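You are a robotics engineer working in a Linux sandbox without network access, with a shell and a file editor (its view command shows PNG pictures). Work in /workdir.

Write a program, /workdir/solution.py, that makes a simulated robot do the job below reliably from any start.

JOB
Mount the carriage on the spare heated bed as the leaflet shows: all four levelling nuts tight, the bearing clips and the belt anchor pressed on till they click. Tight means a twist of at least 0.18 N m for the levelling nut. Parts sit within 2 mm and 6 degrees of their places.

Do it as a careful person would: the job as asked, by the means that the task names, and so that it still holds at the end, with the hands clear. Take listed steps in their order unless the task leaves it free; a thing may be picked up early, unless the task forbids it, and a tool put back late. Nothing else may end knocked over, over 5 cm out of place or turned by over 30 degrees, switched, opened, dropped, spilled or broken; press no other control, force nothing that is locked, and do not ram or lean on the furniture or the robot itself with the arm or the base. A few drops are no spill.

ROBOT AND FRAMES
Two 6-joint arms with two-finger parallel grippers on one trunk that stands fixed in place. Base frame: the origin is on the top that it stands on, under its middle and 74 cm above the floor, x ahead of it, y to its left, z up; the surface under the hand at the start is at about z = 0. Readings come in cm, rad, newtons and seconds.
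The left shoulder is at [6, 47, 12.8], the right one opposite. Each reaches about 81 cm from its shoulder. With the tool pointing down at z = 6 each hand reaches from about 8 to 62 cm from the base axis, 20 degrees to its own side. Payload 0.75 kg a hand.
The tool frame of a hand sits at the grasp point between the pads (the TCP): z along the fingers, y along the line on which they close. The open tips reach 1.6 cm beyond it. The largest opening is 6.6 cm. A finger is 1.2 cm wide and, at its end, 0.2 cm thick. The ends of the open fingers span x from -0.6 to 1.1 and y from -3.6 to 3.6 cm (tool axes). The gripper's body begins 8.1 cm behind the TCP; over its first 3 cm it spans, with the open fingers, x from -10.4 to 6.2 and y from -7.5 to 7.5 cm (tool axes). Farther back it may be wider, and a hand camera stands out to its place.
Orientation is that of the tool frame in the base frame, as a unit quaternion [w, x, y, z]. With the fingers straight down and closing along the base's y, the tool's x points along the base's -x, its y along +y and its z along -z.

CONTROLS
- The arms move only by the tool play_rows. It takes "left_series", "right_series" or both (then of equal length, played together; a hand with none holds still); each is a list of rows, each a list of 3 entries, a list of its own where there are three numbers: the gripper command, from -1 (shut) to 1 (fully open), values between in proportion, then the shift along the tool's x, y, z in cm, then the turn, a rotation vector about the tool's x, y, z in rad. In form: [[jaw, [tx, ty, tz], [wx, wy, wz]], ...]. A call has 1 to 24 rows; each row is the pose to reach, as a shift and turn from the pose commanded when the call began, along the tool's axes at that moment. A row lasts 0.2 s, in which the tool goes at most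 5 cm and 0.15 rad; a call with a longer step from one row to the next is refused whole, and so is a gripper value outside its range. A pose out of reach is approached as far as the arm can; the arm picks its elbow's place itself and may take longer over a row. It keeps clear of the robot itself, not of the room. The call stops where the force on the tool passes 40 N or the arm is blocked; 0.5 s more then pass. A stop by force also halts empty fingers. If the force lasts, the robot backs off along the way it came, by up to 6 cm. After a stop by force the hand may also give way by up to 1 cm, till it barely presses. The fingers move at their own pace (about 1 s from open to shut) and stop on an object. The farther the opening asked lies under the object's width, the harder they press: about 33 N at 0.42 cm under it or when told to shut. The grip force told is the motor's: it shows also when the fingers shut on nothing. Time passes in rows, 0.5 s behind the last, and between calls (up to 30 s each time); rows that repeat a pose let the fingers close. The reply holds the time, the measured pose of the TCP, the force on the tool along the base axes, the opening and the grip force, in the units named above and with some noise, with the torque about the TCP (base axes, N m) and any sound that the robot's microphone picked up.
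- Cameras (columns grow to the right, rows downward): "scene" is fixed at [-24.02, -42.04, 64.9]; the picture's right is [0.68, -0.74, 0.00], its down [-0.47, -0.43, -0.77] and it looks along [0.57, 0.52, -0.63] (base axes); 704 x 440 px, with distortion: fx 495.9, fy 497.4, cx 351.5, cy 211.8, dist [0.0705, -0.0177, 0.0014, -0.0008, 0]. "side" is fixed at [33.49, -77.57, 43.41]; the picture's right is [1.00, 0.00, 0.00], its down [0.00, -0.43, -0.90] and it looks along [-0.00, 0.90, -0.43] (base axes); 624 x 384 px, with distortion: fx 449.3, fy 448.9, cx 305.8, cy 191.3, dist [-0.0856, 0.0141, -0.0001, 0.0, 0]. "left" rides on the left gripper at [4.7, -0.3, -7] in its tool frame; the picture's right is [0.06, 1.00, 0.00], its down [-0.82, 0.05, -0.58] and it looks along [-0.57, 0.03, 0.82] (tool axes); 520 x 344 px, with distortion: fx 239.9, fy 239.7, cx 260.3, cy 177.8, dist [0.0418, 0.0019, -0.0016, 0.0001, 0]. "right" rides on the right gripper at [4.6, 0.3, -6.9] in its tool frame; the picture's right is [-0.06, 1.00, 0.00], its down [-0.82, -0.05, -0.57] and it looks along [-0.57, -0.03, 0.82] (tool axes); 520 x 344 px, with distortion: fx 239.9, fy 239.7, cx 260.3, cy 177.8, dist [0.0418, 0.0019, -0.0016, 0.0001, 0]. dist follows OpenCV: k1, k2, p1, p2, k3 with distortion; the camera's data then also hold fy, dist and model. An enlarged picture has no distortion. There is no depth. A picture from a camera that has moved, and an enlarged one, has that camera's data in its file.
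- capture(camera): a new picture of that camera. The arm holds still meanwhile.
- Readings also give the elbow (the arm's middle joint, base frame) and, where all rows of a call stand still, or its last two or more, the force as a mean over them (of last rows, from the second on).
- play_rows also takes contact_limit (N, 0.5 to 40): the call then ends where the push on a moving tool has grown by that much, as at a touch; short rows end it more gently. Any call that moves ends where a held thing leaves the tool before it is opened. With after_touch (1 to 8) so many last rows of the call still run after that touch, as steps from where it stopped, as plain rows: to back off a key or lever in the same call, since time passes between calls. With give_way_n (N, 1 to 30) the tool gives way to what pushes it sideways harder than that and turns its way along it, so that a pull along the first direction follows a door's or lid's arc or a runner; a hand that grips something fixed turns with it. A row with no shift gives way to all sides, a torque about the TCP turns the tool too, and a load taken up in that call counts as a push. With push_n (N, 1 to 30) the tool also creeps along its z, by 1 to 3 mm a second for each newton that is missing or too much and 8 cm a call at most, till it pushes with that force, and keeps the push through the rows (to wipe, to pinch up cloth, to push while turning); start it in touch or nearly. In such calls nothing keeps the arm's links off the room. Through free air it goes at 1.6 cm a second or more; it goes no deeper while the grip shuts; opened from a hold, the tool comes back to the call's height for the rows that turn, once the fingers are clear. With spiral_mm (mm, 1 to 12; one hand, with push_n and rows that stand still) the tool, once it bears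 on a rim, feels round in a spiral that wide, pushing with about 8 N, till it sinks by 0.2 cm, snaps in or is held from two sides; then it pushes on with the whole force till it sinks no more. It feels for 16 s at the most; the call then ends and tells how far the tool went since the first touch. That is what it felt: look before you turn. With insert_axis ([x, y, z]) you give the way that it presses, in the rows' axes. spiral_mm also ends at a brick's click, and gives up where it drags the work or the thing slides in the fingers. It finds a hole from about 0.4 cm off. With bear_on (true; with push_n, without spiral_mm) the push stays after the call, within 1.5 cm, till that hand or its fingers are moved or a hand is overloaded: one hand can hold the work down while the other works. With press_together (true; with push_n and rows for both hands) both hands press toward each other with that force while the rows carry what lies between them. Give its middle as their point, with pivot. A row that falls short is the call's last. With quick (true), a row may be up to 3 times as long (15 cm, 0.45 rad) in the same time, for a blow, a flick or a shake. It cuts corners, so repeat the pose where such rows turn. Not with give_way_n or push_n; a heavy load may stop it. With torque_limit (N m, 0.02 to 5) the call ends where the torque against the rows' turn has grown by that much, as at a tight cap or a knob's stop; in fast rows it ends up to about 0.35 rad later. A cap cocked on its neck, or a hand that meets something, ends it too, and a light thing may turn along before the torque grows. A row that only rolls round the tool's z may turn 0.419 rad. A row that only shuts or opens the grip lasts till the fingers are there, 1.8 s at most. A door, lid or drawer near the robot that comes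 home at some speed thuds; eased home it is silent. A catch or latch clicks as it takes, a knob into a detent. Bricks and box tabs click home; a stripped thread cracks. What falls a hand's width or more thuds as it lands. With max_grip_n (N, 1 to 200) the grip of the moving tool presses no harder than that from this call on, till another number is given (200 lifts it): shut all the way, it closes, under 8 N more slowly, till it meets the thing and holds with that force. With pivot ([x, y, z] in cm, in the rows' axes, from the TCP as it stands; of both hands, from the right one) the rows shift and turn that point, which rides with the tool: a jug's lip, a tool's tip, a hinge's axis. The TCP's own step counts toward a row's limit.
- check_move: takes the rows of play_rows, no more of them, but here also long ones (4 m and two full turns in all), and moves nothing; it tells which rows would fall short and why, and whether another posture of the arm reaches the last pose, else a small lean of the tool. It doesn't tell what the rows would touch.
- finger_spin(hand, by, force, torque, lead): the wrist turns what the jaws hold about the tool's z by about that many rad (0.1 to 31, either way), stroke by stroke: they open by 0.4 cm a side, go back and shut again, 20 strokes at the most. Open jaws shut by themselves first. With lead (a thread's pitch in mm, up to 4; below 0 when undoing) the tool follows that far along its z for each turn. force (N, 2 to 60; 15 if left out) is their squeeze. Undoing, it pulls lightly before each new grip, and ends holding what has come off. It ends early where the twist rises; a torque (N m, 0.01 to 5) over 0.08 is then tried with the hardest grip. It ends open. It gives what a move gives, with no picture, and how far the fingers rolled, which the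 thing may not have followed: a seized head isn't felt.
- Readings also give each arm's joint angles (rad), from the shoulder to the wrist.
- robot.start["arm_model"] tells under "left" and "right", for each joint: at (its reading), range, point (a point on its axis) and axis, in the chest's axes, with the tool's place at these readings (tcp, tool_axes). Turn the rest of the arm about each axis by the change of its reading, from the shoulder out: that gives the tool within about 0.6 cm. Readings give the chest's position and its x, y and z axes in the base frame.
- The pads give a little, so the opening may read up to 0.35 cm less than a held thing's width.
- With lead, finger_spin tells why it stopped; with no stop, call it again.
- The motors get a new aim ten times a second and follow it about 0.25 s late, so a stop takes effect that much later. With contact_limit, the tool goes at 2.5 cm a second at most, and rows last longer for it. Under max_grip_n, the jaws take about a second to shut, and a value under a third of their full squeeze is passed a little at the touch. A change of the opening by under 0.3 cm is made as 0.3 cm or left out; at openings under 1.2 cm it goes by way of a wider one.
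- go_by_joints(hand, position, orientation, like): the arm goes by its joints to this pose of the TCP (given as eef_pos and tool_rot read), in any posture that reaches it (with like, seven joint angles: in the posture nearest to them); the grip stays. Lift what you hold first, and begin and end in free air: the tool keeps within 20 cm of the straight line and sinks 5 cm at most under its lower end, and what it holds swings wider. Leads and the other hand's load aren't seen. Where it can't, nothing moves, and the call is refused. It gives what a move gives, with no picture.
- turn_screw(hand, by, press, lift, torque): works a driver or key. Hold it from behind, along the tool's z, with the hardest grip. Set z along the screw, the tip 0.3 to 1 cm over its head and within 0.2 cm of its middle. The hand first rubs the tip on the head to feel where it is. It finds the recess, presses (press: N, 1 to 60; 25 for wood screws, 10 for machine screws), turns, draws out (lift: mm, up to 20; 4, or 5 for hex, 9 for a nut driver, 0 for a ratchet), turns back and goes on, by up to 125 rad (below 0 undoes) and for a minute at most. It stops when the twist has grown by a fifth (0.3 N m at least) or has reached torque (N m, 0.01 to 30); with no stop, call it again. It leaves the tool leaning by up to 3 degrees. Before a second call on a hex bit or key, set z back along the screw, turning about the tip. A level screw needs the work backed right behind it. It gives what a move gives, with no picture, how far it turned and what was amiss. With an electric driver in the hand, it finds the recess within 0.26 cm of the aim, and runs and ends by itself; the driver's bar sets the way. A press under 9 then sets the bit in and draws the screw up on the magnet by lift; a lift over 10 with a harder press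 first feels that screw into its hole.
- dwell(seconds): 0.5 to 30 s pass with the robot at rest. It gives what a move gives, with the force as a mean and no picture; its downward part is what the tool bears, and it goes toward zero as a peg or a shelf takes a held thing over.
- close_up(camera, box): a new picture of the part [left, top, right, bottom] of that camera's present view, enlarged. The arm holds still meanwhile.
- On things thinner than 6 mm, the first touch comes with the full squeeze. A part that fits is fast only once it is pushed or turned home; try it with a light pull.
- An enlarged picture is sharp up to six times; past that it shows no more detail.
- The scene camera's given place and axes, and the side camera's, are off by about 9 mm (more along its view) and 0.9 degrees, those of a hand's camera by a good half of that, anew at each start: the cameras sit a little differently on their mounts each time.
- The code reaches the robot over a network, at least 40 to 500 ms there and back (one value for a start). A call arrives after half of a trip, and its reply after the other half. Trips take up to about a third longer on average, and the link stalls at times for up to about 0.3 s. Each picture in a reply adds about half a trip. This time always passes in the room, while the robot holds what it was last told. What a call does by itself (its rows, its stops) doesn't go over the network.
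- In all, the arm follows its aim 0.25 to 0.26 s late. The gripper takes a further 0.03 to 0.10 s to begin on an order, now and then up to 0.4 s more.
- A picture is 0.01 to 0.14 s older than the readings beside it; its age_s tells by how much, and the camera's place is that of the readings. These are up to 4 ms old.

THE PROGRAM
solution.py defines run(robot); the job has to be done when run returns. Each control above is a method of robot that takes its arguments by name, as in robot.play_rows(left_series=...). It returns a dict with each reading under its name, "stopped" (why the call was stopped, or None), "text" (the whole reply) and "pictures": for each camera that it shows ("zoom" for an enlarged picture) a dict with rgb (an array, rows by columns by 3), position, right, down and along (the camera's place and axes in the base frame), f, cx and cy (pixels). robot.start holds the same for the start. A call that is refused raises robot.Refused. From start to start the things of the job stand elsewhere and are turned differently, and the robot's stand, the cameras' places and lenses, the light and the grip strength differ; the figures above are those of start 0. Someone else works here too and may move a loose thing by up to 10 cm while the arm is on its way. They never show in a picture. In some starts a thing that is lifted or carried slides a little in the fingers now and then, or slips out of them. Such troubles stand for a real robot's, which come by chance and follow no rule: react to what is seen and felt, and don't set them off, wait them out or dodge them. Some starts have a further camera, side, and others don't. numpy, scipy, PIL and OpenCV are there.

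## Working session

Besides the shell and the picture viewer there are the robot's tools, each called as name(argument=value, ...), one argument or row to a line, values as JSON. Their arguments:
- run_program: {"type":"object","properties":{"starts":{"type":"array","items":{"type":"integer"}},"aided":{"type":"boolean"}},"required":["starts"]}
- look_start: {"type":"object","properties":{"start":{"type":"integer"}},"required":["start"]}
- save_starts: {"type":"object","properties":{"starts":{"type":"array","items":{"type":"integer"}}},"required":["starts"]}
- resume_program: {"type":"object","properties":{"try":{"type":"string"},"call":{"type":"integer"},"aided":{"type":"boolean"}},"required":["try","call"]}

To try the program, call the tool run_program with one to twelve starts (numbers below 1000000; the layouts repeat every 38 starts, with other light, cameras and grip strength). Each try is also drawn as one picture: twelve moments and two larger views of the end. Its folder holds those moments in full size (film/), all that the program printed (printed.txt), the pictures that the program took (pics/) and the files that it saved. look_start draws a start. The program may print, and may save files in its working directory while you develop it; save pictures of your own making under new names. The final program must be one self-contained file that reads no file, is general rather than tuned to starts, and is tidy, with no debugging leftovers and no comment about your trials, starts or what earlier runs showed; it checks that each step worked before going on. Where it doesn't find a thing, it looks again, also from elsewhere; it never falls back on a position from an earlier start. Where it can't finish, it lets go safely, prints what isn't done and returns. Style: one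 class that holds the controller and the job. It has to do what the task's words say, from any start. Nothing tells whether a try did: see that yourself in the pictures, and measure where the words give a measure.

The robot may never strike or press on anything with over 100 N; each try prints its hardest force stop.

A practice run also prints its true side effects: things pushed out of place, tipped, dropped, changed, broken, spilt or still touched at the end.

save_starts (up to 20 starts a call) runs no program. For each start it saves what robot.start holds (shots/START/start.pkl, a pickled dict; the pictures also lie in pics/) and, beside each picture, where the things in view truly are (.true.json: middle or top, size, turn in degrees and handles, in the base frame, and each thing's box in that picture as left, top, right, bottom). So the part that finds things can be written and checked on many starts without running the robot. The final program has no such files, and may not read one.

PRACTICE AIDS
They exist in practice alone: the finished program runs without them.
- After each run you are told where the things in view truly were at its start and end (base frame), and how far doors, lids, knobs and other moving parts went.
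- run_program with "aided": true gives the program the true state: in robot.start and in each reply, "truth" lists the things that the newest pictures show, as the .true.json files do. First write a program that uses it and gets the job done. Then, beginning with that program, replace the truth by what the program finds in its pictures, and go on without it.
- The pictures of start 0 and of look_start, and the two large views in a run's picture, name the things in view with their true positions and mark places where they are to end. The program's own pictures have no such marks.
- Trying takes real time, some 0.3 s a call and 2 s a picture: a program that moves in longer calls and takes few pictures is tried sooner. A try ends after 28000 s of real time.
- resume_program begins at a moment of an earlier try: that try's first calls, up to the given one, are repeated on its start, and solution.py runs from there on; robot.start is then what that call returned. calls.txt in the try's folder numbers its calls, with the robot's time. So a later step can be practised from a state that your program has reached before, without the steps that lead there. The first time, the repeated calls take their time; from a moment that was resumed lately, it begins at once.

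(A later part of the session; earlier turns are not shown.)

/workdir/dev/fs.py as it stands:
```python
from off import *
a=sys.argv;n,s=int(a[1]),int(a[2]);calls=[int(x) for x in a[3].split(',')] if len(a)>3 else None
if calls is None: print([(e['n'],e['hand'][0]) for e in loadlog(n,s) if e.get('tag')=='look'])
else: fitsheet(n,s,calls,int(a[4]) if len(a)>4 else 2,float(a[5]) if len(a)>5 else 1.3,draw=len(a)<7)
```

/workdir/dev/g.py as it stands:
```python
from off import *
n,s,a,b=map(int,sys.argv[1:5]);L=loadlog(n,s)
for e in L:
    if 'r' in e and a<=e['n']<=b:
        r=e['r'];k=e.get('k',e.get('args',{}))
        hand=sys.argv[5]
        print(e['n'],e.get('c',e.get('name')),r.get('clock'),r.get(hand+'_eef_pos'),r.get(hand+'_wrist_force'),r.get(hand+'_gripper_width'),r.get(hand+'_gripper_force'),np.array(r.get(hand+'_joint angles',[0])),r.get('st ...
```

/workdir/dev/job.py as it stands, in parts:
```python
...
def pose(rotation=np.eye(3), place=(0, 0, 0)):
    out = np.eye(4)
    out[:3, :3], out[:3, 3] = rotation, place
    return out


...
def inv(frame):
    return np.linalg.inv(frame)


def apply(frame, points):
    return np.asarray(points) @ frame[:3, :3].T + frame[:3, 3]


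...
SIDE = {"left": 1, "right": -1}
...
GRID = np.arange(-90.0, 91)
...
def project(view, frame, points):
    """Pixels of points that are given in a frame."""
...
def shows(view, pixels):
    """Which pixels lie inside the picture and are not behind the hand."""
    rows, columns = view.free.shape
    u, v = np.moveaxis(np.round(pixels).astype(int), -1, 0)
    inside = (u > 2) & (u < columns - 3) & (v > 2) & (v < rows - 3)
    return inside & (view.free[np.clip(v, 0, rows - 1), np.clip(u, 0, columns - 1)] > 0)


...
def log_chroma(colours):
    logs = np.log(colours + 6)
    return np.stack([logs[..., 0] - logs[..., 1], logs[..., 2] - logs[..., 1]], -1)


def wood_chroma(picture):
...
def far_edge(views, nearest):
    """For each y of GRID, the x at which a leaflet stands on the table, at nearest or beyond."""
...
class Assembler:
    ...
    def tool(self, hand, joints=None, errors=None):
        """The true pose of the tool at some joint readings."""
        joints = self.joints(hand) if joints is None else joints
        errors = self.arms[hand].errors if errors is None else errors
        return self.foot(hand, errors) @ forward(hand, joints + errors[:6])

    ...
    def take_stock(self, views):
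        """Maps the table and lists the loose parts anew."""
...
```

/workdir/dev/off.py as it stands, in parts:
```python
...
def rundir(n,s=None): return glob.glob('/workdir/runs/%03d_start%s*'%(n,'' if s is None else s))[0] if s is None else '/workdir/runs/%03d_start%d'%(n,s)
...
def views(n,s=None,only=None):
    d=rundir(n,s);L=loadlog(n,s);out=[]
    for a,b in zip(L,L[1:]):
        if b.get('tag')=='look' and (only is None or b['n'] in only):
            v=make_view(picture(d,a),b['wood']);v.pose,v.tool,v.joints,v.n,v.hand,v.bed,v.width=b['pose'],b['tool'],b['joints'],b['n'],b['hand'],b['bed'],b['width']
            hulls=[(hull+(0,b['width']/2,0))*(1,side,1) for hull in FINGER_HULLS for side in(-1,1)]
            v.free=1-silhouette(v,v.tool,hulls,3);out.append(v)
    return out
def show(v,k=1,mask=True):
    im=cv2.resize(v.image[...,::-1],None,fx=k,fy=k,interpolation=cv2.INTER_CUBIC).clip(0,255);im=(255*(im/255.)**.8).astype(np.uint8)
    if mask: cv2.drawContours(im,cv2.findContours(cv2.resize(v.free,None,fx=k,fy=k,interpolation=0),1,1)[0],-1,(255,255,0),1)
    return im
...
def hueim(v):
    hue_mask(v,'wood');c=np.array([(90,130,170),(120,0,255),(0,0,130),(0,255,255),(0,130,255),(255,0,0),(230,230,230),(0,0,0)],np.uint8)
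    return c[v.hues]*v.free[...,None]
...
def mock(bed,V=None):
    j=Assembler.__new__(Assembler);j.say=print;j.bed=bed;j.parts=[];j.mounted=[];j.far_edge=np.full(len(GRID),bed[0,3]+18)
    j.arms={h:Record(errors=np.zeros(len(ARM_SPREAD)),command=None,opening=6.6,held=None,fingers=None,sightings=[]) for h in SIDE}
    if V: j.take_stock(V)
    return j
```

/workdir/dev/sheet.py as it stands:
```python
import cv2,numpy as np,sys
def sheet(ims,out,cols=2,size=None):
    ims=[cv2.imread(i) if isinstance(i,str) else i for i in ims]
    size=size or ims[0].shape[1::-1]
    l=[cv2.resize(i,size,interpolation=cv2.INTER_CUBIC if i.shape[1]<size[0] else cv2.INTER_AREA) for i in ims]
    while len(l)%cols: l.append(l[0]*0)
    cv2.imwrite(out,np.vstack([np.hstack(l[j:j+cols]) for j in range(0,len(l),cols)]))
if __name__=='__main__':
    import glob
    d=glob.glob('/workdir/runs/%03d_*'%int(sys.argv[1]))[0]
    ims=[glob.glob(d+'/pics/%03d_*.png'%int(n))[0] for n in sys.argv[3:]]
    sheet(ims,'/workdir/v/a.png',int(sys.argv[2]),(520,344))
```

View /workdir/v/a.png

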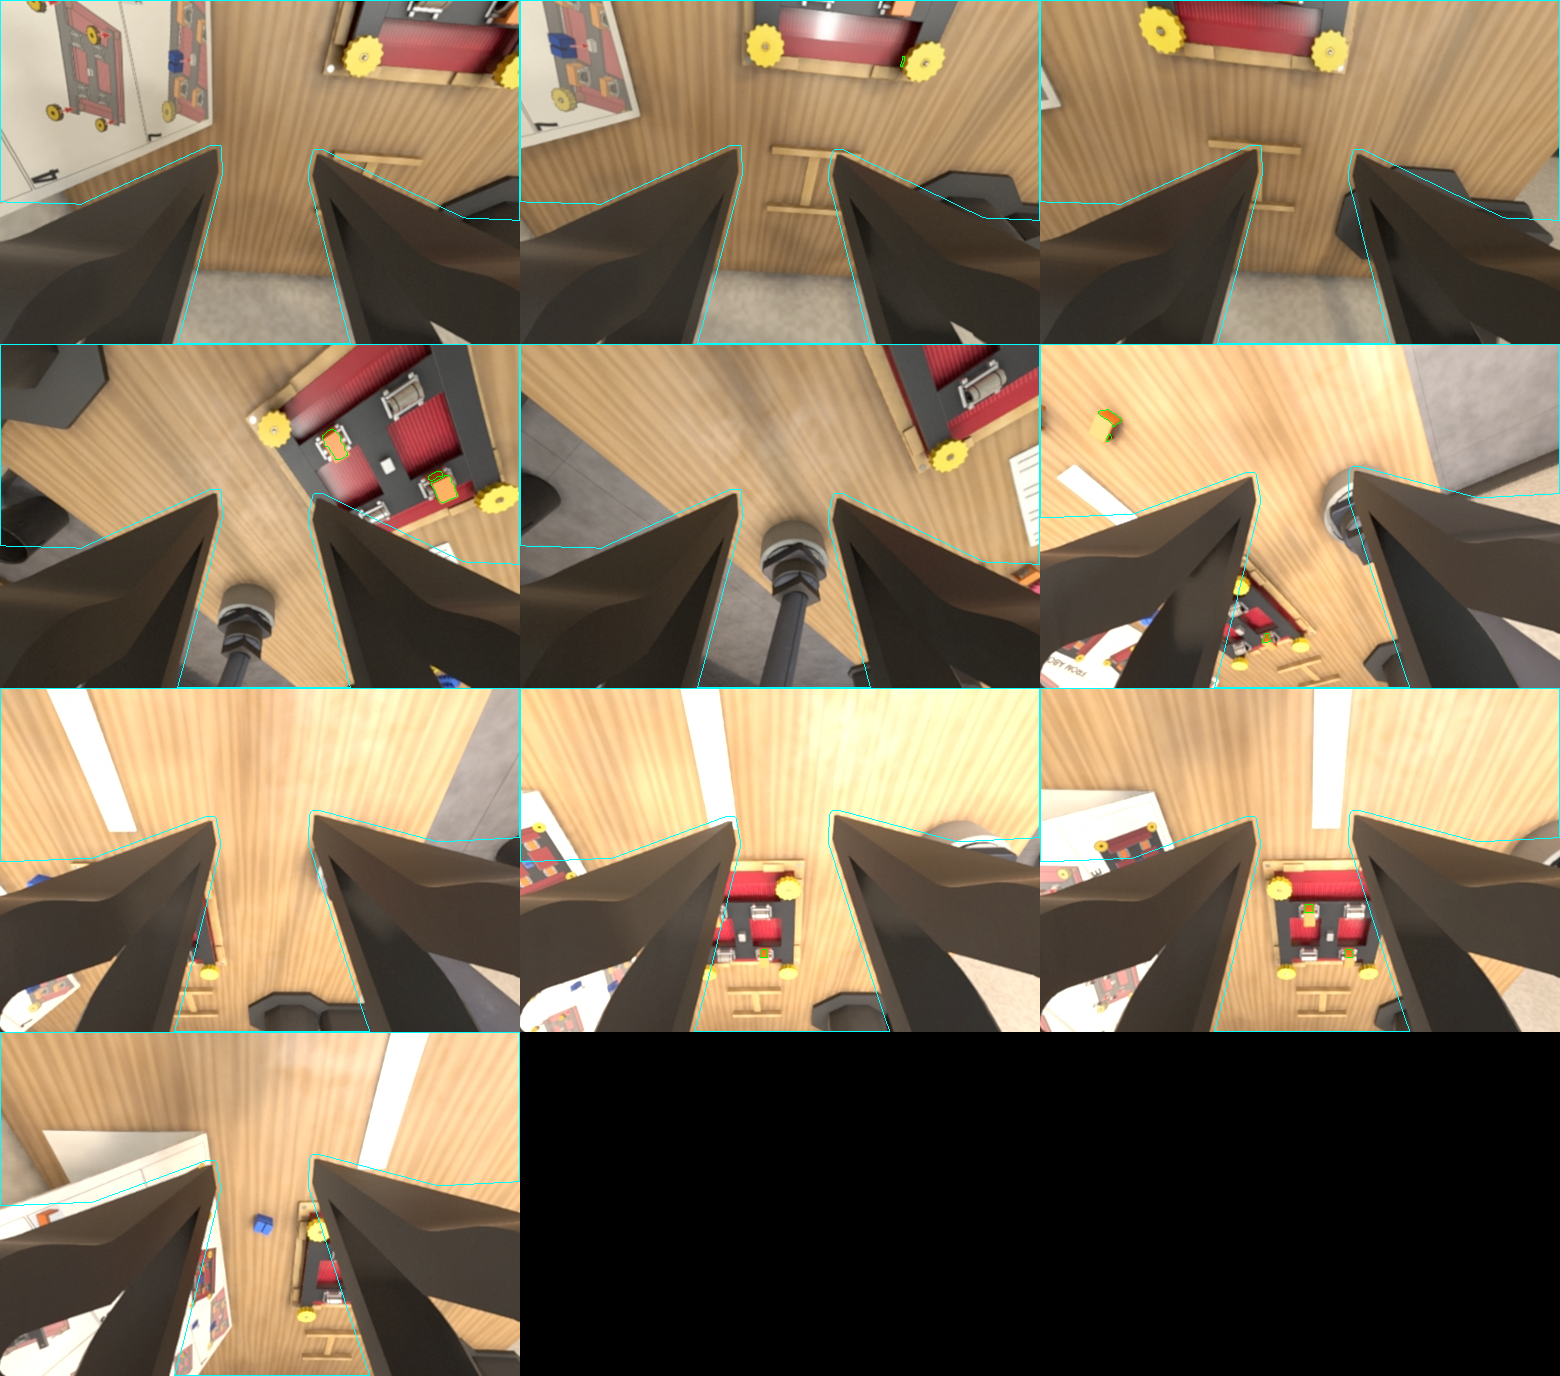

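```bash
cd /workdir; grep -n "CHROMA\b" -A6 src/b_shapes.py | head -40; cd dev; cat > t1.py <<'E'
from off import *
V=views(46,153,range(0,2400))
ims=[]
P=np.array([20.3,-23.2,1.0])
for v in V:
    p=project(v,np.eye(4),P)
    if apply(inv(v.pose),P)[2]>3 and shows(v,p[None])[0] and v.hand=='right' and v.focal[0]<300:
        x,y=p.astype(int)
        if x<25 or y<25 or x>490 or y>315: continue
        c=cv2.resize(v.image[y-25:y+25,x-25:x+25,::-1].astype(np.uint8),None,fx=4,fy=4,interpolation=0)
        h=cv2.resize(hueim(v)[y-25:y+25,x-25:x+25],None,fx=4,fy=4,interpolation=0)
        cv2.putText(c,str(v.n),(3,15),0,.5,(0,0,0),1)
        ims.append(np.r_[c,h]); print(v.n,v.wood,v.image[y-2,x],v.image[y,x],v.image[y+20,x+20],(v.image[...,0][v.free>0]>250).mean().round(2))
sheet(ims[:24],'/workdir/v/a.png',8)
E
python t1.py
```

```text
10:CHROMA = {"wood": [(-0.03, 0.04), (0.03, -0.11)], "bed": [(0.3, 0.42), (1.3, 0.55)],
11-          "spacer": [(0.36, 0.1), (0.62, -0.14)], "nut": [(-0.2, -0.5), (-0.05, -1.6)],
12-          "clip": [(0.16, -0.15), (0.5, -1.0)], "anchor": [(-0.35, 0.8), (-0.9, 1.25)],
13-          "bearing": [(-0.16, 0.2), (-0.3, 0.42)]}
14:HUES = list(CHROMA)
15-
16-
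17-def box(xs, ys, zs, material):
18-    """A solid is a convex prism: its base polygon, the way to its other end, and its material."""
19-    (x0, x1), (y0, y1) = sorted(xs), sorted(ys)
20-    base = [(x0, y0, zs[0]), (x1, y0, zs[0]), (x1, y1, zs[0]), (x0, y1, zs[0])]
66 [ 0.28 -0.39] [199.  92.  30.] [231. 143.  74.] [255. 205. 134.] 0.4
68 [ 0.28 -0.39] [246. 163.  89.] [255. 197. 113.] [255. 207. 140.] 0.43
979 [ 0.28 -0.39] [233. 133.  54.] [245. 172.  93.] [251. 197. 129.] 0.62
1384 [ 0.28 -0.39] [255. 188.  94.] [255. 234. 135.] [255. 212. 147.] 0.66
1386 [ 0.28 -0.39] [255. 255. 187.] [255. 255. 188.] [214. 164. 123.] 0.74
1406 [ 0.28 -0.39] [255. 251. 181.] [255. 255. 190.] [255. 234. 174.] 0.59
1410 [ 0.28 -0.39] [255. 255. 180.] [255. 255. 179.] [251. 221. 155.] 0.63
1503 [ 0.28 -0.39] [237. 165.  98.] [255. 224. 142.] [255. 218. 150.] 0.56
1510 [ 0.28 -0.39] [255. 252. 176.] [255. 251. 175.] [255. 222. 162.] 0.52
1588 [ 0.28 -0.39] [118.  52.  16.] [243. 172. 102.] [252. 214. 142.] 0.49
1682 [ 0.28 -0.39] [245. 141.  52.] [255. 215. 120.] [250. 188. 124.] 0.52
1712 [ 0.28 -0.39] [255. 172.  91.] [255. 215. 124.] [142. 102.  60.] 0.68
1738 [ 0.28 -0.39] [236. 127.  46.] [244. 162.  84.] [249. 188. 123.] 0.53
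1767 [ 0.28 -0.39] [255. 188. 107.] [255. 214. 123.] [255. 198. 130.] 0.46
1769 [ 0.28 -0.39] [255. 254. 177.] [255. 254. 176.] [217. 167. 123.] 0.67
1795 [ 0.28 -0.39] [246. 151.  57.] [255. 222. 125.] [254. 194. 128.] 0.56
1825 [ 0.28 -0.39] [255. 182.  99.] [255. 206. 119.] [90. 57. 26.] 0.39
1851 [ 0.28 -0.39] [214. 100.  27.] [225. 135.  65.] [240. 181. 118.] 0.4
1966 [ 0.28 -0.39] [255. 185. 105.] [255. 213. 124.] [255. 198. 130.] 0.45
1968 [ 0.28 -0.39] [255. 255. 184.] [255. 255. 184.] [207. 158. 117.] 0.73
1993 [ 0.28 -0.39] [255. 202. 120.] [255. 252. 165.] [255. 249. 171.] 0.71
1996 [ 0.28 -0.39] [167.  85.  37.] [255. 212. 131.] [255. 233. 157.] 0.62
2003 [ 0.28 -0.39] [255. 255. 171.] [255. 255. 170.] [95. 76. 60.] 0.73
2023 [ 0.28 -0.39] [244. 116.  29.] [255. 182.  94.] [238. 178. 117.] 0.41
2053 [ 0.28 -0.39] [245. 160.  86.] [255. 201. 116.] [224. 177. 126.] 0.48
2079 [ 0.28 -0.39] [211. 104.  33.] [228. 141.  71.] [240. 180. 117.] 0.39
2108 [ 0.28 -0.39] [255. 203. 112.] [255. 230. 132.] [89. 65. 39.] 0.64
2110 [ 0.28 -0.39] [255. 238. 164.] [255. 239. 165.] [195. 148. 110.] 0.54
2136 [ 0.28 -0.39] [243. 127.  36.] [255. 197. 103.] [247. 184. 121.] 0.54
2166 [ 0.28 -0.39] [246. 165.  87.] [255. 209. 119.] [253. 205. 148.] 0.7
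2192 [ 0.28 -0.39] [222. 110.  36.] [236. 147.  74.] [239. 179. 116.] 0.39
2221 [ 0.28 -0.39] [255. 203. 115.] [255. 231. 135.] [86. 66. 49.] 0.63
2223 [ 0.28 -0.39] [255. 239. 166.] [254. 237. 165.] [198. 153. 113.] 0.53
2249 [ 0.28 -0.39] [245. 130.  35.] [255. 200. 103.] [253. 192. 126.] 0.6
2279 [ 0.28 -0.39] [253. 169.  87.] [255. 213. 122.] [230. 183. 132.] 0.67
2305 [ 0.28 -0.39] [227. 108.  32.] [221. 126.  56.] [237. 177. 115.] 0.35
2334 [ 0.28 -0.39] [255. 195. 107.] [255. 239. 141.] [92. 71. 49.] 0.67
2336 [ 0.28 -0.39] [255. 252. 175.] [255. 251. 173.] [198. 152. 113.] 0.66
2352 [ 0.28 -0.39] [245. 175. 107.] [255. 223. 144.] [255. 216. 149.] 0.5
2359 [ 0.28 -0.39] [254. 247. 173.] [254. 248. 172.] [254. 217. 158.] 0.5
2379 [ 0.28 -0.39] [246. 132.  33.] [255. 192.  93.] [254. 202. 133.] 0.62
```

View /workdir/v/a.png

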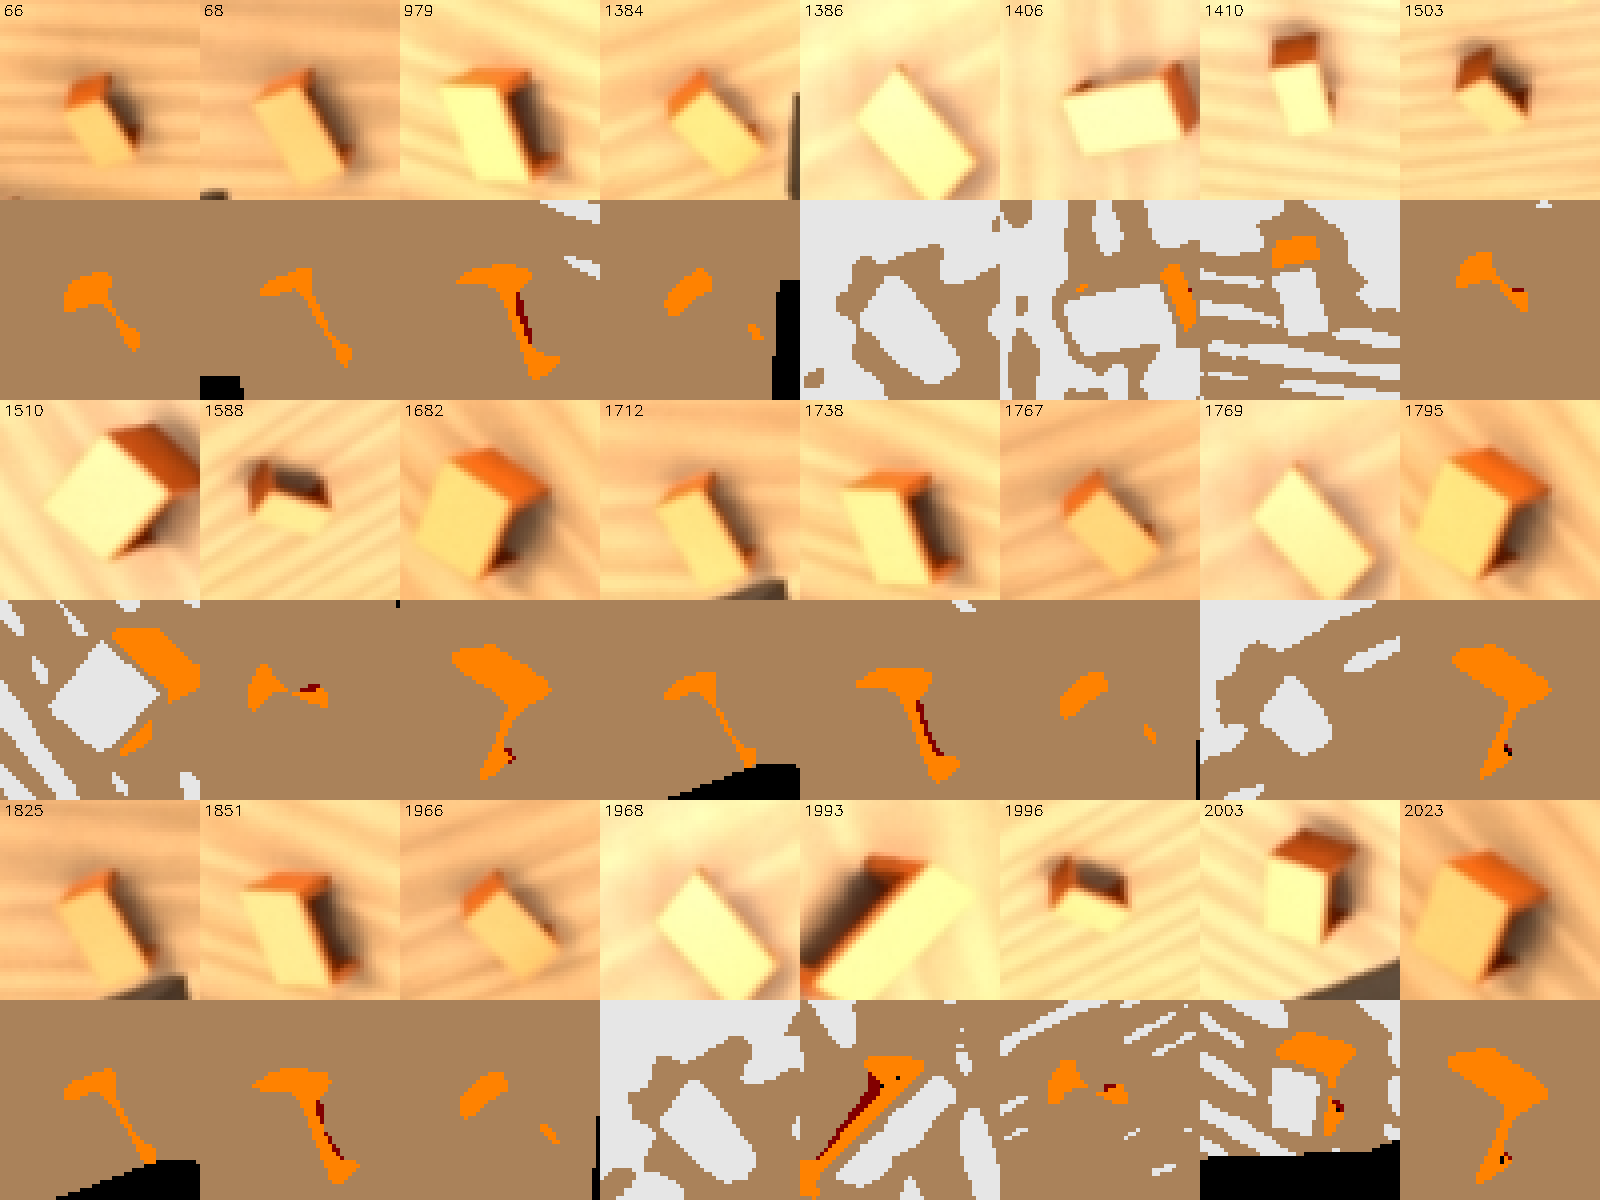

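```bash
cd /workdir/dev; cat > t2.py <<'E'
from off import *
out=[]
for d in sorted(glob.glob('/workdir/runs/0[34]*_start*')):
    n,s=os.path.basename(d).split('_start');n=int(n)
    if not s.isdigit() or not os.path.exists(d+'/log.pkl'): continue
    s=int(s)
    try: V=views(n,s,range(0,80))
    except Exception as e: continue
    if len(V)<20: continue
    r={h:np.mean([(v.image[...,0][v.free>0]>250).mean() for v in V if v.hand==h] or [0]) for h in SIDE}
    g={h:np.max([(v.image[...,1][v.free>0]>250).mean() for v in V if v.hand==h] or [0]) for h in SIDE}
    out.append((max(r.values()),n,s,r,g))
for o in sorted(out,key=lambda o:-o[0])[:22]: print(o[1],o[2],' '.join('%s %.2f/%.2f'%(h,o[3][h],o[4][h]) for h in SIDE))
print(len(out), np.percentile([o[0] for o in out],[25,50,75,90]))
E
python t2.py
```

```text
46 153 left 0.02/0.03 right 0.41/0.31
46 157 left 0.19/0.14 right 0.01/0.03
42 49 left 0.11/0.10 right 0.00/0.00
45 127 left 0.10/0.13 right 0.02/0.03
44 127 left 0.10/0.13 right 0.02/0.03
43 127 left 0.10/0.13 right 0.02/0.03
36 47 left 0.10/0.05 right 0.07/0.06
46 141 left 0.10/0.04 right 0.01/0.02
43 34 left 0.00/0.02 right 0.10/0.09
36 43 left 0.00/0.01 right 0.09/0.08
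40 80 left 0.02/0.02 right 0.08/0.08
33 13 left 0.08/0.06 right 0.03/0.05
42 58 left 0.00/0.07 right 0.07/0.09
43 37 left 0.06/0.04 right 0.04/0.05
42 54 left 0.05/0.03 right 0.01/0.01
36 74 left 0.01/0.00 right 0.05/0.08
40 86 left 0.05/0.07 right 0.01/0.05
36 41 left 0.02/0.03 right 0.05/0.06
43 30 left 0.04/0.04 right 0.01/0.03
36 67 left 0.02/0.01 right 0.04/0.04
33 9 left 0.03/0.02 right 0.02/0.03
40 111 left 0.03/0.02 right 0.00/0.00
68 [0.01 0.02 0.05 0.1 ]
```

```bash
cd /workdir; awk -F'[][ ]' '$2>=1150 && $2<=1290' runs/046_start141/dev.txt | grep -v "trim" | cut -c1-230 | head -70; sed -n 1,14p src/b_shapes.py
```

```text
[1150 1778s]   feel -0.02 0.00 [ 23.87 -26.77] [-1.8, -1.9, 0.8]
[1153 1782s] picked bearing [ 23.91 -26.63   0.02] [ 0.33 -0.04  2.39] 2.3 right (-10, 0) [0. 0. 0.] [-0.03 -0.11  0.05]
[1159 1791s] held 0.90
[1159 1791s] gauge 0.84/188 [ 0.25 -0.01  0.03 -0.   -0.33 -0.3 ] [ 0.33 -0.    2.42] [9.92 0.14]
[1162 1794s] held 0.90
[1162 1794s] gauge 0.71/137 [ 0.23  0.01  0.03  0.02 -0.26 -0.35] [ 0.31 -0.01  2.42] [9.92 0.21]
[1163 1794s] held 0.92
[1163 1794s] gauge 0.57/112 [ 0.23  0.02  0.05  0.03 -0.24 -0.35] [0.32 0.   2.38] [9.9  0.21]
[1170 1804s]   feel 0.34 0.11 [31.75  3.14] [0.1, 0.5, 1.7]
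[1171 1805s]   feel 0.20 0.22 [31.71  3.11] [-0.7, -0.2, 3.9]
[1172 1806s]   feel 0.20 0.47 [31.71  3.11] [-4.5, -7.2, 3.6]
[1172 1806s] stop 0.26 [0. 0.] [-0.03  0.04 -0.26]
[1175 1808s] held 0.90
[1175 1808s] gauge 0.80/149 [ 0.24  0.03  0.01 -0.02 -0.2  -0.21] [ 0.33 -0.01  2.41] [9.88 0.49]
[1176 1808s] held 0.91
[1176 1808s] gauge 0.65/106 [ 0.25  0.03  0.01 -0.02 -0.2  -0.22] [ 0.33 -0.    2.38] [9.86 0.38]
[1187 1824s]   feel 0.13 0.11 [31.79  3.15] [-2.1, -4.1, 1.3]
[1188 1824s]   feel 0.10 0.26 [31.82  3.15] [0.9, -0.5, 4.8]
[1189 1826s]   feel -0.05 0.26 [31.8   3.13] [-2.3, -4.1, 3.2]
[1189 1826s] stop 0.01 [ 0.   -0.04] [ 0.02 -0.05 -0.02]
[1193 1830s] sight bearing 0.98/51 [ 0.26  0.01 -0.02 -0.49 -0.03 -0.25]
[1193 1830s] misfit bearing 0.68/196 [ 0.   -0.04 -0.01 -0.33  0.    0.04]
[1193 1830s] == fitted bearing
[1199 1846s] NOTE play_rows {'stopped': 'stopped in row 4 (left hand): the force on the tool passed its limit at 45 N (the readings are from after the stop); the commanded pose is now the measured one'}
[1206 1855s] NOTE play_rows {'stopped': 'stopped in row 4 (left hand): the force on the tool passed its limit at 58 N (the readings are from after the stop); the commanded pose is now the measured one'}
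[1214 1870s] NOTE play_rows {'stopped': 'stopped in row 4 (left hand): the force on the tool passed its limit at 64 N (the readings are from after the stop); the commanded pose is now the measured one'}
[1231 1900s] NOTE play_rows {'stopped': 'stopped in row 5 (left hand): the force on the tool passed its limit at 57 N (the readings are from after the stop); the commanded pose is now the measured one'}
[1240 1922s] NOTE play_rows {'stopped': 'stopped in row 4 (left hand): the force on the tool passed its limit at 54 N (the readings are from after the stop); the commanded pose is now the measured one'}
[1251 1940s] SEARCH bearing
[1290 2015s]   feel 0.11 0.00 [20.23 13.02] [-1.3, 3.7, -0.4]


# --------------------------------------------------------------------------------- shapes

COLOURS = {"wood": (190, 135, 85), "nest": (225, 175, 105), "bed": (190, 40, 55), "black": (50, 48, 48),
           "steel": (170, 165, 160), "hole": (35, 20, 15), "spacer": (125, 48, 35), "nut": (235, 200, 50),
           "clip": (230, 105, 25), "anchor": (55, 85, 190), "bearing": (175, 170, 160)}
MATERIALS = list(COLOURS)
# Each material's stretch of (log red/green, log blue/green), counted from the colour of the table.
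CHROMA = {"wood": [(-0.03, 0.04), (0.03, -0.11)], "bed": [(0.3, 0.42), (1.3, 0.55)],
          "spacer": [(0.36, 0.1), (0.62, -0.14)], "nut": [(-0.2, -0.5), (-0.05, -1.6)],
          "clip": [(0.16, -0.15), (0.5, -1.0)], "anchor": [(-0.35, 0.8), (-0.9, 1.25)],
          "bearing": [(-0.16, 0.2), (-0.3, 0.42)]}
HUES = list(CHROMA)
```

```bash
cd /workdir/dev; python g.py 46 141 1194 1245 left | cut -c1-200; head -1 ../runs/046_start141/dev.txt | cut -c1-700; python fs.py 46 141 1197,1200,1204,1207,1212,1215,1229,1232,1238,1241 4 0.75 x 2>&1 | tail -3
```

```text
1194 play_rows 1832.0 [33.34, 46.99, 19.92] [0.5, 0.0, -0.3] 3.3 0.0 [ 0.02 -0.27  0.    1.96 -0.02  1.46 -0.01] None None
1195 play_rows 1835.0 [33.34, 46.99, 19.92] [0.5, -0.4, -0.4] 3.3 0.1 [ 0.02 -0.27  0.    1.96 -0.02  1.46 -0.01] None None
1196 play_rows 1838.0 [33.33, 46.99, 19.94] [0.3, -0.4, 0.0] 3.3 0.0 [ 0.02 -0.27  0.    1.96 -0.02  1.46 -0.01] None None
1197 play_rows 1841.2 [51.6, 40.76, 19.92] [-7.3, 2.0, -4.0] 3.68 0.0 [ 0.15  0.3   0.    1.26 -0.04  1.51  0.12] None None
1198 play_rows 1844.4 [64.04, 29.01, 9.83] [4.0, -0.1, 1.9] 3.68 0.0 [ 0.33  0.95  0.    0.49 -0.07  1.55  0.29] None None
1199 play_rows 1846.3 [64.05, 27.85, 8.67] [-5.9, 0.1, 0.4] 3.68 0.0 [ 0.34  0.94  0.    0.54 -0.07  1.48  0.33] stopped in row 4 (left hand): the force on the tool passed its limit at 45 N (the readi
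1200 go_by_joints 1847.0 [63.99, 27.89, 8.83] [-10.0, 2.9, -2.9] 3.68 0.1 [ 0.34  0.94  0.    0.54 -0.07  1.49  0.33] None None
1201 close_up None None None None None [0] None None
1202 play_rows 1848.3 [63.91, 27.84, 9.79] [-12.8, 4.6, -2.9] 3.68 0.0 [ 0.34  0.95  0.    0.49 -0.07  1.53  0.32] None None
1203 play_rows 1850.1 [58.12, 29.26, 20.92] [6.8, -3.2, 0.3] 3.68 0.0 [ 0.34  0.76  0.    0.46 -0.02  1.83  0.33] None None
1204 capture None None None None None [0] None None
1205 play_rows 1853.3 [64.99, 27.26, 10.45] [-10.2, 2.4, 16.8] 3.62 0.0 [ 0.37  0.83  0.    0.72 -0.14  1.29  0.35] None None
1206 play_rows 1854.8 [64.9, 27.28, 10.77] [-11.2, 3.4, -3.0] 3.68 0.1 [ 0.37  0.8   0.    0.77 -0.15  1.24  0.36] stopped in row 4 (left hand): the force on the tool passed its limit at 58 N (the rea
1207 go_by_joints 1855.5 [64.84, 27.35, 11.08] [-7.7, 3.3, -1.7] 3.68 0.1 [ 0.37  0.8   0.    0.76 -0.15  1.26  0.36] None None
1208 close_up None None None None None [0] None None
1209 play_rows 1857.7 [57.31, 28.75, 20.04] [-0.7, -0.5, -3.6] 3.68 0.1 [ 0.35  0.61  0.    0.77 -0.02  1.61  0.32] None None
1210 capture None None None None None [0] None None
1211 play_rows 1862.1 [59.64, 28.3, 17.68] [-6.6, 3.0, -1.5] 3.68 0.0 [ 0.35  0.66  0.    0.76 -0.06  1.52 -0.45] None None
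1212 play_rows 1865.4 [63.7, 27.6, 12.5] [-8.4, 3.1, -0.7] 3.68 0.1 [ 0.36  0.78  0.    0.74 -0.12  1.34 -2.01] None None
1213 play_rows 1868.6 [65.5, 27.72, 12.08] [-29.5, 13.0, 13.4] 3.52 0.1 [ 0.36  0.81  0.    0.71 -0.16  1.28 -2.79] None None
1214 play_rows 1869.9 [65.38, 27.68, 12.37] [-10.5, 3.3, -1.6] 3.68 0.1 [ 0.36  0.79  0.    0.75 -0.16  1.25 -2.79] stopped in row 4 (left hand): the force on the tool passed its limit at 64 N (the re
1215 go_by_joints 1870.7 [65.32, 27.7, 12.51] [-5.0, 2.6, -2.5] 3.68 0.0 [ 0.36  0.79  0.    0.74 -0.16  1.26 -2.79] None None
1216 close_up None None None None None [0] None None
1217 play_rows 1872.9 [64.45, 29.37, 18.7] [-6.8, 1.3, -4.1] 3.68 0.0 [ 0.3   0.8   0.    0.5  -0.02  1.51 -2.87] None None
1218 capture None None None None None [0] None None
1219 play_rows 1875.5 [62.75, 27.35, 9.75] [-1.6, 1.0, 0.8] 3.68 0.0 [ 0.37  0.92  0.    0.54 -0.12  1.54 -2.6 ] None None
1220 play_rows 1876.9 [62.0, 26.21, 6.52] [-10.8, -3.8, 13.0] 3.65 0.1 [ 0.39  0.89  0.    0.7  -0.1   1.42 -2.59] None None
1221 close_up None None None None None [0] None None
1222 play_rows 1878.4 [62.32, 27.22, 9.94] [-12.2, 5.4, -3.2] 3.68 0.1 [ 0.37  0.9   0.    0.57 -0.1   1.54 -2.6 ] None None
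1223 play_rows 1880.8 [61.29, 30.47, 19.48] [11.3, -3.6, 3.9] 3.68 0.0 [ 0.3   0.57  0.    0.89 -0.02  1.35 -2.69] None None
1224 capture None None None None None [0] None None
1225 play_rows 1884.0 [60.09, 31.91, 19.85] [-10.7, 2.5, -4.2] 3.68 0.0 [ 0.28  0.59  0.    0.83 -0.02  1.48 -1.91] None None
1226 play_rows 1886.6 [58.86, 33.24, 20.44] [-4.6, 0.6, -1.6] 3.68 0.0 [ 0.26  0.61  0.    0.76 -0.02  1.61 -1.13] None None
1227 capture None None None None None [0] None None
1228 play_rows 1891.2 [60.45, 31.63, 18.13] [-10.1, 3.0, -2.0] 2.78 0.1 [ 0.27  0.66  0.    0.75  0.01  1.53 -0.27] None None
1229 play_rows 1895.0 [64.04, 28.22, 12.16] [-10.3, 3.1, -2.5] 2.78 0.1 [0.28 0.79 0.   0.72 0.1  1.35 1.78] None None
1230 play_rows 1898.5 [64.78, 25.98, 11.83] [-27.3, 6.9, 13.8] 2.62 0.0 [0.3  0.82 0.   0.69 0.15 1.3  2.65] None None
1231 play_rows 1899.9 [64.1, 25.12, 11.04] [-10.7, 3.5, -1.9] 2.78 0.0 [0.31 0.8  0.   0.75 0.16 1.26 2.64] stopped in row 5 (left hand): the force on the tool passed its limit at 57 N (the readings a
1232 go_by_joints 1900.7 [64.22, 25.18, 11.1] [-1.2, 0.0, -0.8] 2.5 0.1 [0.31 0.8  0.   0.75 0.16 1.26 2.64] None None
1233 close_up None None None None None [0] None None
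1234 play_rows 1902.7 [62.89, 25.29, 19.69] [-3.0, 0.7, -4.1] 2.78 0.0 [ 0.37  0.79  0.    0.48 -0.02  1.52  2.73] None None
1235 capture None None None None None [0] None None
1236 play_rows 1907.9 [63.26, 24.66, 17.85] [-1.9, 1.2, 0.4] 3.68 0.1 [ 0.38  0.8   0.    0.53 -0.01  1.47  1.93] None None
1237 play_rows 1912.1 [63.84, 23.6, 13.48] [3.1, -1.5, 1.0] 3.68 0.1 [ 0.38  0.81  0.    0.67  0.01  1.32 -0.01] None None
1238 play_rows 1916.3 [64.3, 23.58, 11.42] [-6.7, 6.6, 13.4] 3.46 0.1 [ 0.38  0.79  0.    0.77  0.02  1.21 -1.95] None None
1239 play_rows 1920.2 [64.04, 22.46, 9.98] [-14.7, 5.6, 11.6] 3.78 2.6 [ 0.39  0.79  0.    0.82  0.04  1.15 -2.74] None None
1240 play_rows 1921.7 [63.93, 22.51, 10.24] [-9.4, 4.3, -2.3] 3.68 0.2 [ 0.39  0.76  0.    0.88  0.04  1.09 -2.75] stopped in row 4 (left hand): the force on the tool passed its limit at 54 N (the rea
1241 go_by_joints 1922.4 [63.9, 22.5, 10.29] [6.2, -2.6, 1.7] 3.68 0.0 [ 0.39  0.76  0.    0.88  0.04  1.09 -2.75] None None
1242 close_up None None None None None [0] None None
1243 play_rows 1924.3 [61.93, 25.86, 18.56] [10.4, -3.6, 2.5] 3.68 0.0 [ 0.37  0.59  0.    0.9  -0.02  1.22 -2.71] None None
1244 capture None None None None None [0] None None
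1245 play_rows 1927.5 [60.78, 27.38, 19.07] [-9.3, 3.7, -4.5] 3.68 0.1 [ 0.35  0.6   0.    0.85 -0.03  1.35 -1.93] None None
[73 145s] [35.19  8.1   1.1 ] [('ca', 39.1, 35.7), ('sp', 60.7, 22.3), ('be', 71.1, 30.4), ('be', 65.0, 29.0), ('cl', 34.9, 35.9), ('cl', 47.0, 21.9), ('cl', 38.5, 52.8), ('cl', 36.2, 46.9), ('cl', 27.1, 32.1), ('nu', 12.3, 8.3), ('cl', 25.8, 22.9), ('sp', 15.0, -22.3), ('nu', 31.3, -24.0), ('be', 23.9, -26.9), ('be', 13.4, 4.1), ('sp', 43.2, -13.3), ('sp', 21.4, 3.9), ('be', 41.8, -20.1), ('cl', 37.4, -32.3), ('cl', 20.4, -19.0), ('cl', 18.6, -0.6), ('sp', 57.9, -16.4), ('nu', 56.0, -11.4), ('nu', 50.2, -7.1), ('cl', 59.2, -20.9), ('an', 67.5, -11.2)]
```

```bash
cd /workdir/dev; cat > t1.py <<'E'
from off import *
import sys
n,s=int(sys.argv[1]),int(sys.argv[2])
first=open(rundir(n,s)+'/dev.txt').readline(); N=int(first[1:].split()[0])
V=views(n,s,range(0,N+1))
bed=V[-1].bed
j=mock(bed);j.surveys=0;j.failures=[]
# survey views: those at distance 23
S=[v for v in V if abs(v.tool[2,3]/-v.tool[2,2]-23)<1.2][1:]
print([(v.n,v.hand) for v in S])
j.take_stock(S)
print(bed[:3,3],[(y,j.far_edge[y+90]) for y in range(-50,56,4)])
ims=[]
for v in S:
    im=show(v,1)
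    P=np.c_[j.far_edge,GRID,0*GRID];P=P[(P[:,0]<85)&(apply(inv(v.pose),P)[:,2]>2)]
    for p in project(v,np.eye(4),P): cv2.circle(im,tuple(p.astype(int).tolist()),2,(0,255,0),-1)
    for p in j.parts:
        if apply(inv(v.pose),p.pose[:3,3])[2]>2: cv2.putText(im,p.kind[:2],tuple(project(v,np.eye(4),p.pose[:3,3]).astype(int).tolist()),0,.5,(255,0,0),1)
    ims.append(im)
sc=cv2.imread(rundir(n,s)+'/pics/000_scene.png') if os.path.exists(rundir(n,s)+'/pics/000_scene.png') else None
if sc is not None: ims.append(cv2.resize(sc,(520,344)))
sheet(ims,'/workdir/v/a.png',3)
E
python t1.py 46 141
```

```text
[(27, 'left'), (29, 'left'), (31, 'left'), (35, 'left'), (37, 'left'), (65, 'right'), (67, 'right'), (69, 'right'), (71, 'right'), (73, 'right')]
[35.19  8.1   1.1 ] [(-50, np.float64(57.5)), (-46, np.float64(57.5)), (-42, np.float64(60.5)), (-38, np.float64(80.5)), (-34, np.float64(80.5)), (-30, np.float64(80.5)), (-26, np.float64(80.5)), (-22, np.float64(80.5)), (-18, np.float64(80.5)), (-14, np.float64(80.5)), (-10, np.float64(80.5)), (-6, np.float64(59.5)), (-2, np.float64(59.5)), (2, np.float64(59.5)), (6, np.float64(59.5)), (10, np.float64(59.5)), (14, np.float64(60.5)), (18, np.float64(61.5)), (22, np.float64(70.5)), (26, np.float64(70.5)), (30, np.float64(70.5)), (34, np.float64(71.5)), (38, np.float64(76.5)), (42, np.float64(76.5)), (46, np.float64(89.5)), (50, np.float64(89.5)), (54, np.float64(89.5))]
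```

View /workdir/v/a.png

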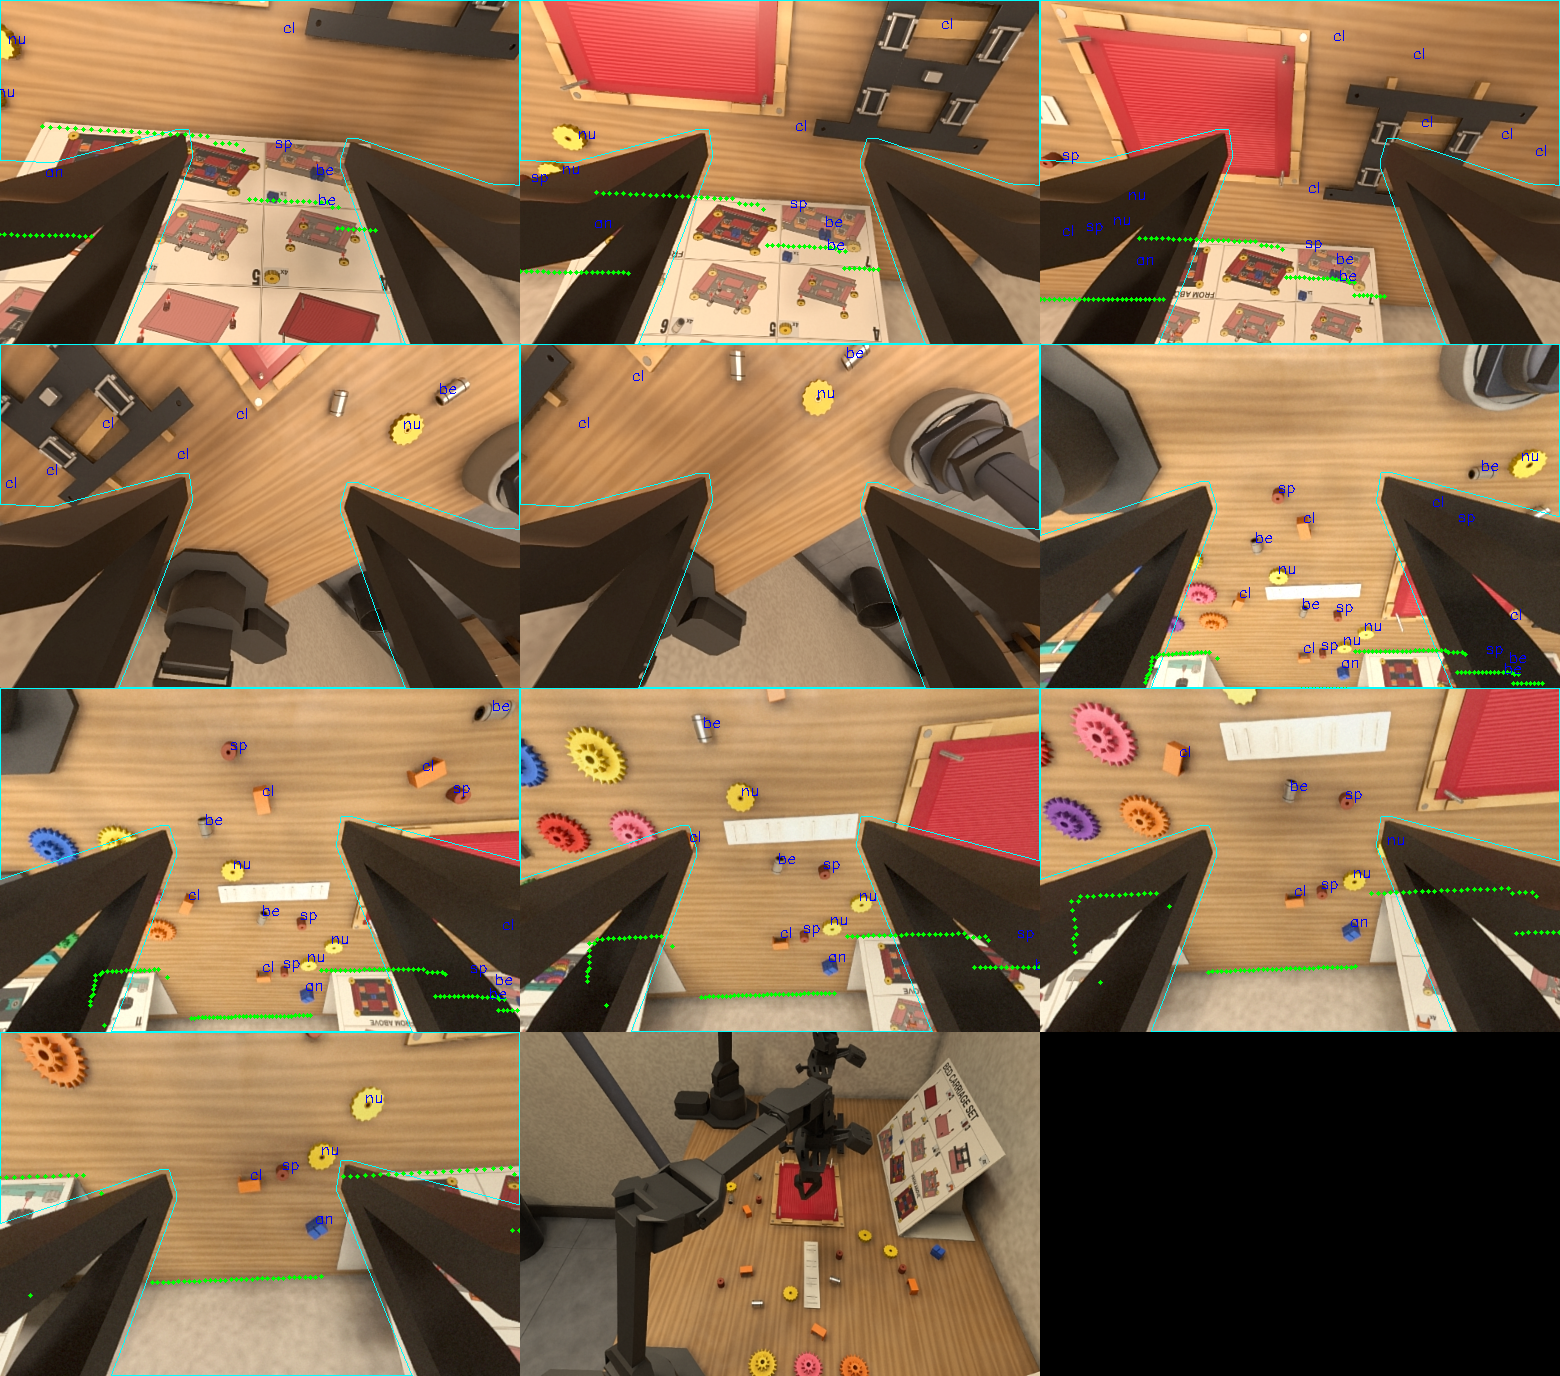

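```bash
cd /workdir/dev; cat > t3.py <<'E'
from off import *
n,s=46,141
V=views(n,s,range(0,74))
ims=[]
for v in V:
    if v.hand=='left':
        w=wood_chroma({'rgb':v.image}); print(v.n,v.wood,w)
        if v.n in (27,29,31,35): ims+=[show(v,1,False),hueim(v)]
im=cv2.imread(rundir(n,s)+'/pics/000_left.png'); ims.append(im)
v=[v for v in V if v.n==29][0]
for (x,y) in ((300,260),(230,300),(300,290),(100,220),(270,60)): print(v.image[y,x],log_chroma(v.image[y,x]),log_chroma(v.image[y,x])-v.wood)
sheet(ims,'/workdir/v/a.png',4)
E
python t3.py
```

```text
5 [ 0.3  -0.34] [ 0.36 -0.46]
7 [ 0.3  -0.34] [ 0.38 -0.51]
8 [ 0.3  -0.34] [ 0.38 -0.51]
10 [ 0.3  -0.34] [ 0.36 -0.46]
12 [ 0.3  -0.34] [ 0.36 -0.41]
14 [ 0.3  -0.34] [ 0.35 -0.44]
19 [ 0.3  -0.34] [ 0.35 -0.44]
21 [ 0.3  -0.34] [ 0.37 -0.5 ]
23 [ 0.3  -0.34] [ 0.37 -0.51]
25 [ 0.3  -0.34] [ 0.37 -0.5 ]
27 [ 0.3  -0.34] [ 0.28 -0.32]
29 [ 0.3  -0.34] [ 0.29 -0.34]
31 [ 0.3  -0.34] [ 0.34 -0.42]
35 [ 0.3  -0.34] [ 0.35 -0.45]
37 [ 0.3  -0.34] [ 0.33 -0.39]
41 [ 0.3  -0.34] [ 0.26 -0.32]
[229. 188. 147.] [ 0.19 -0.24] [-0.11  0.11]
[184. 119.  89.] [ 0.42 -0.27] [0.12 0.07]
[164. 101.  81.] [ 0.46 -0.21] [0.16 0.14]
[34. 23. 13.] [ 0.32 -0.42] [ 0.02 -0.08]
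[129.  87.  52.] [ 0.37 -0.47] [ 0.07 -0.13]
```

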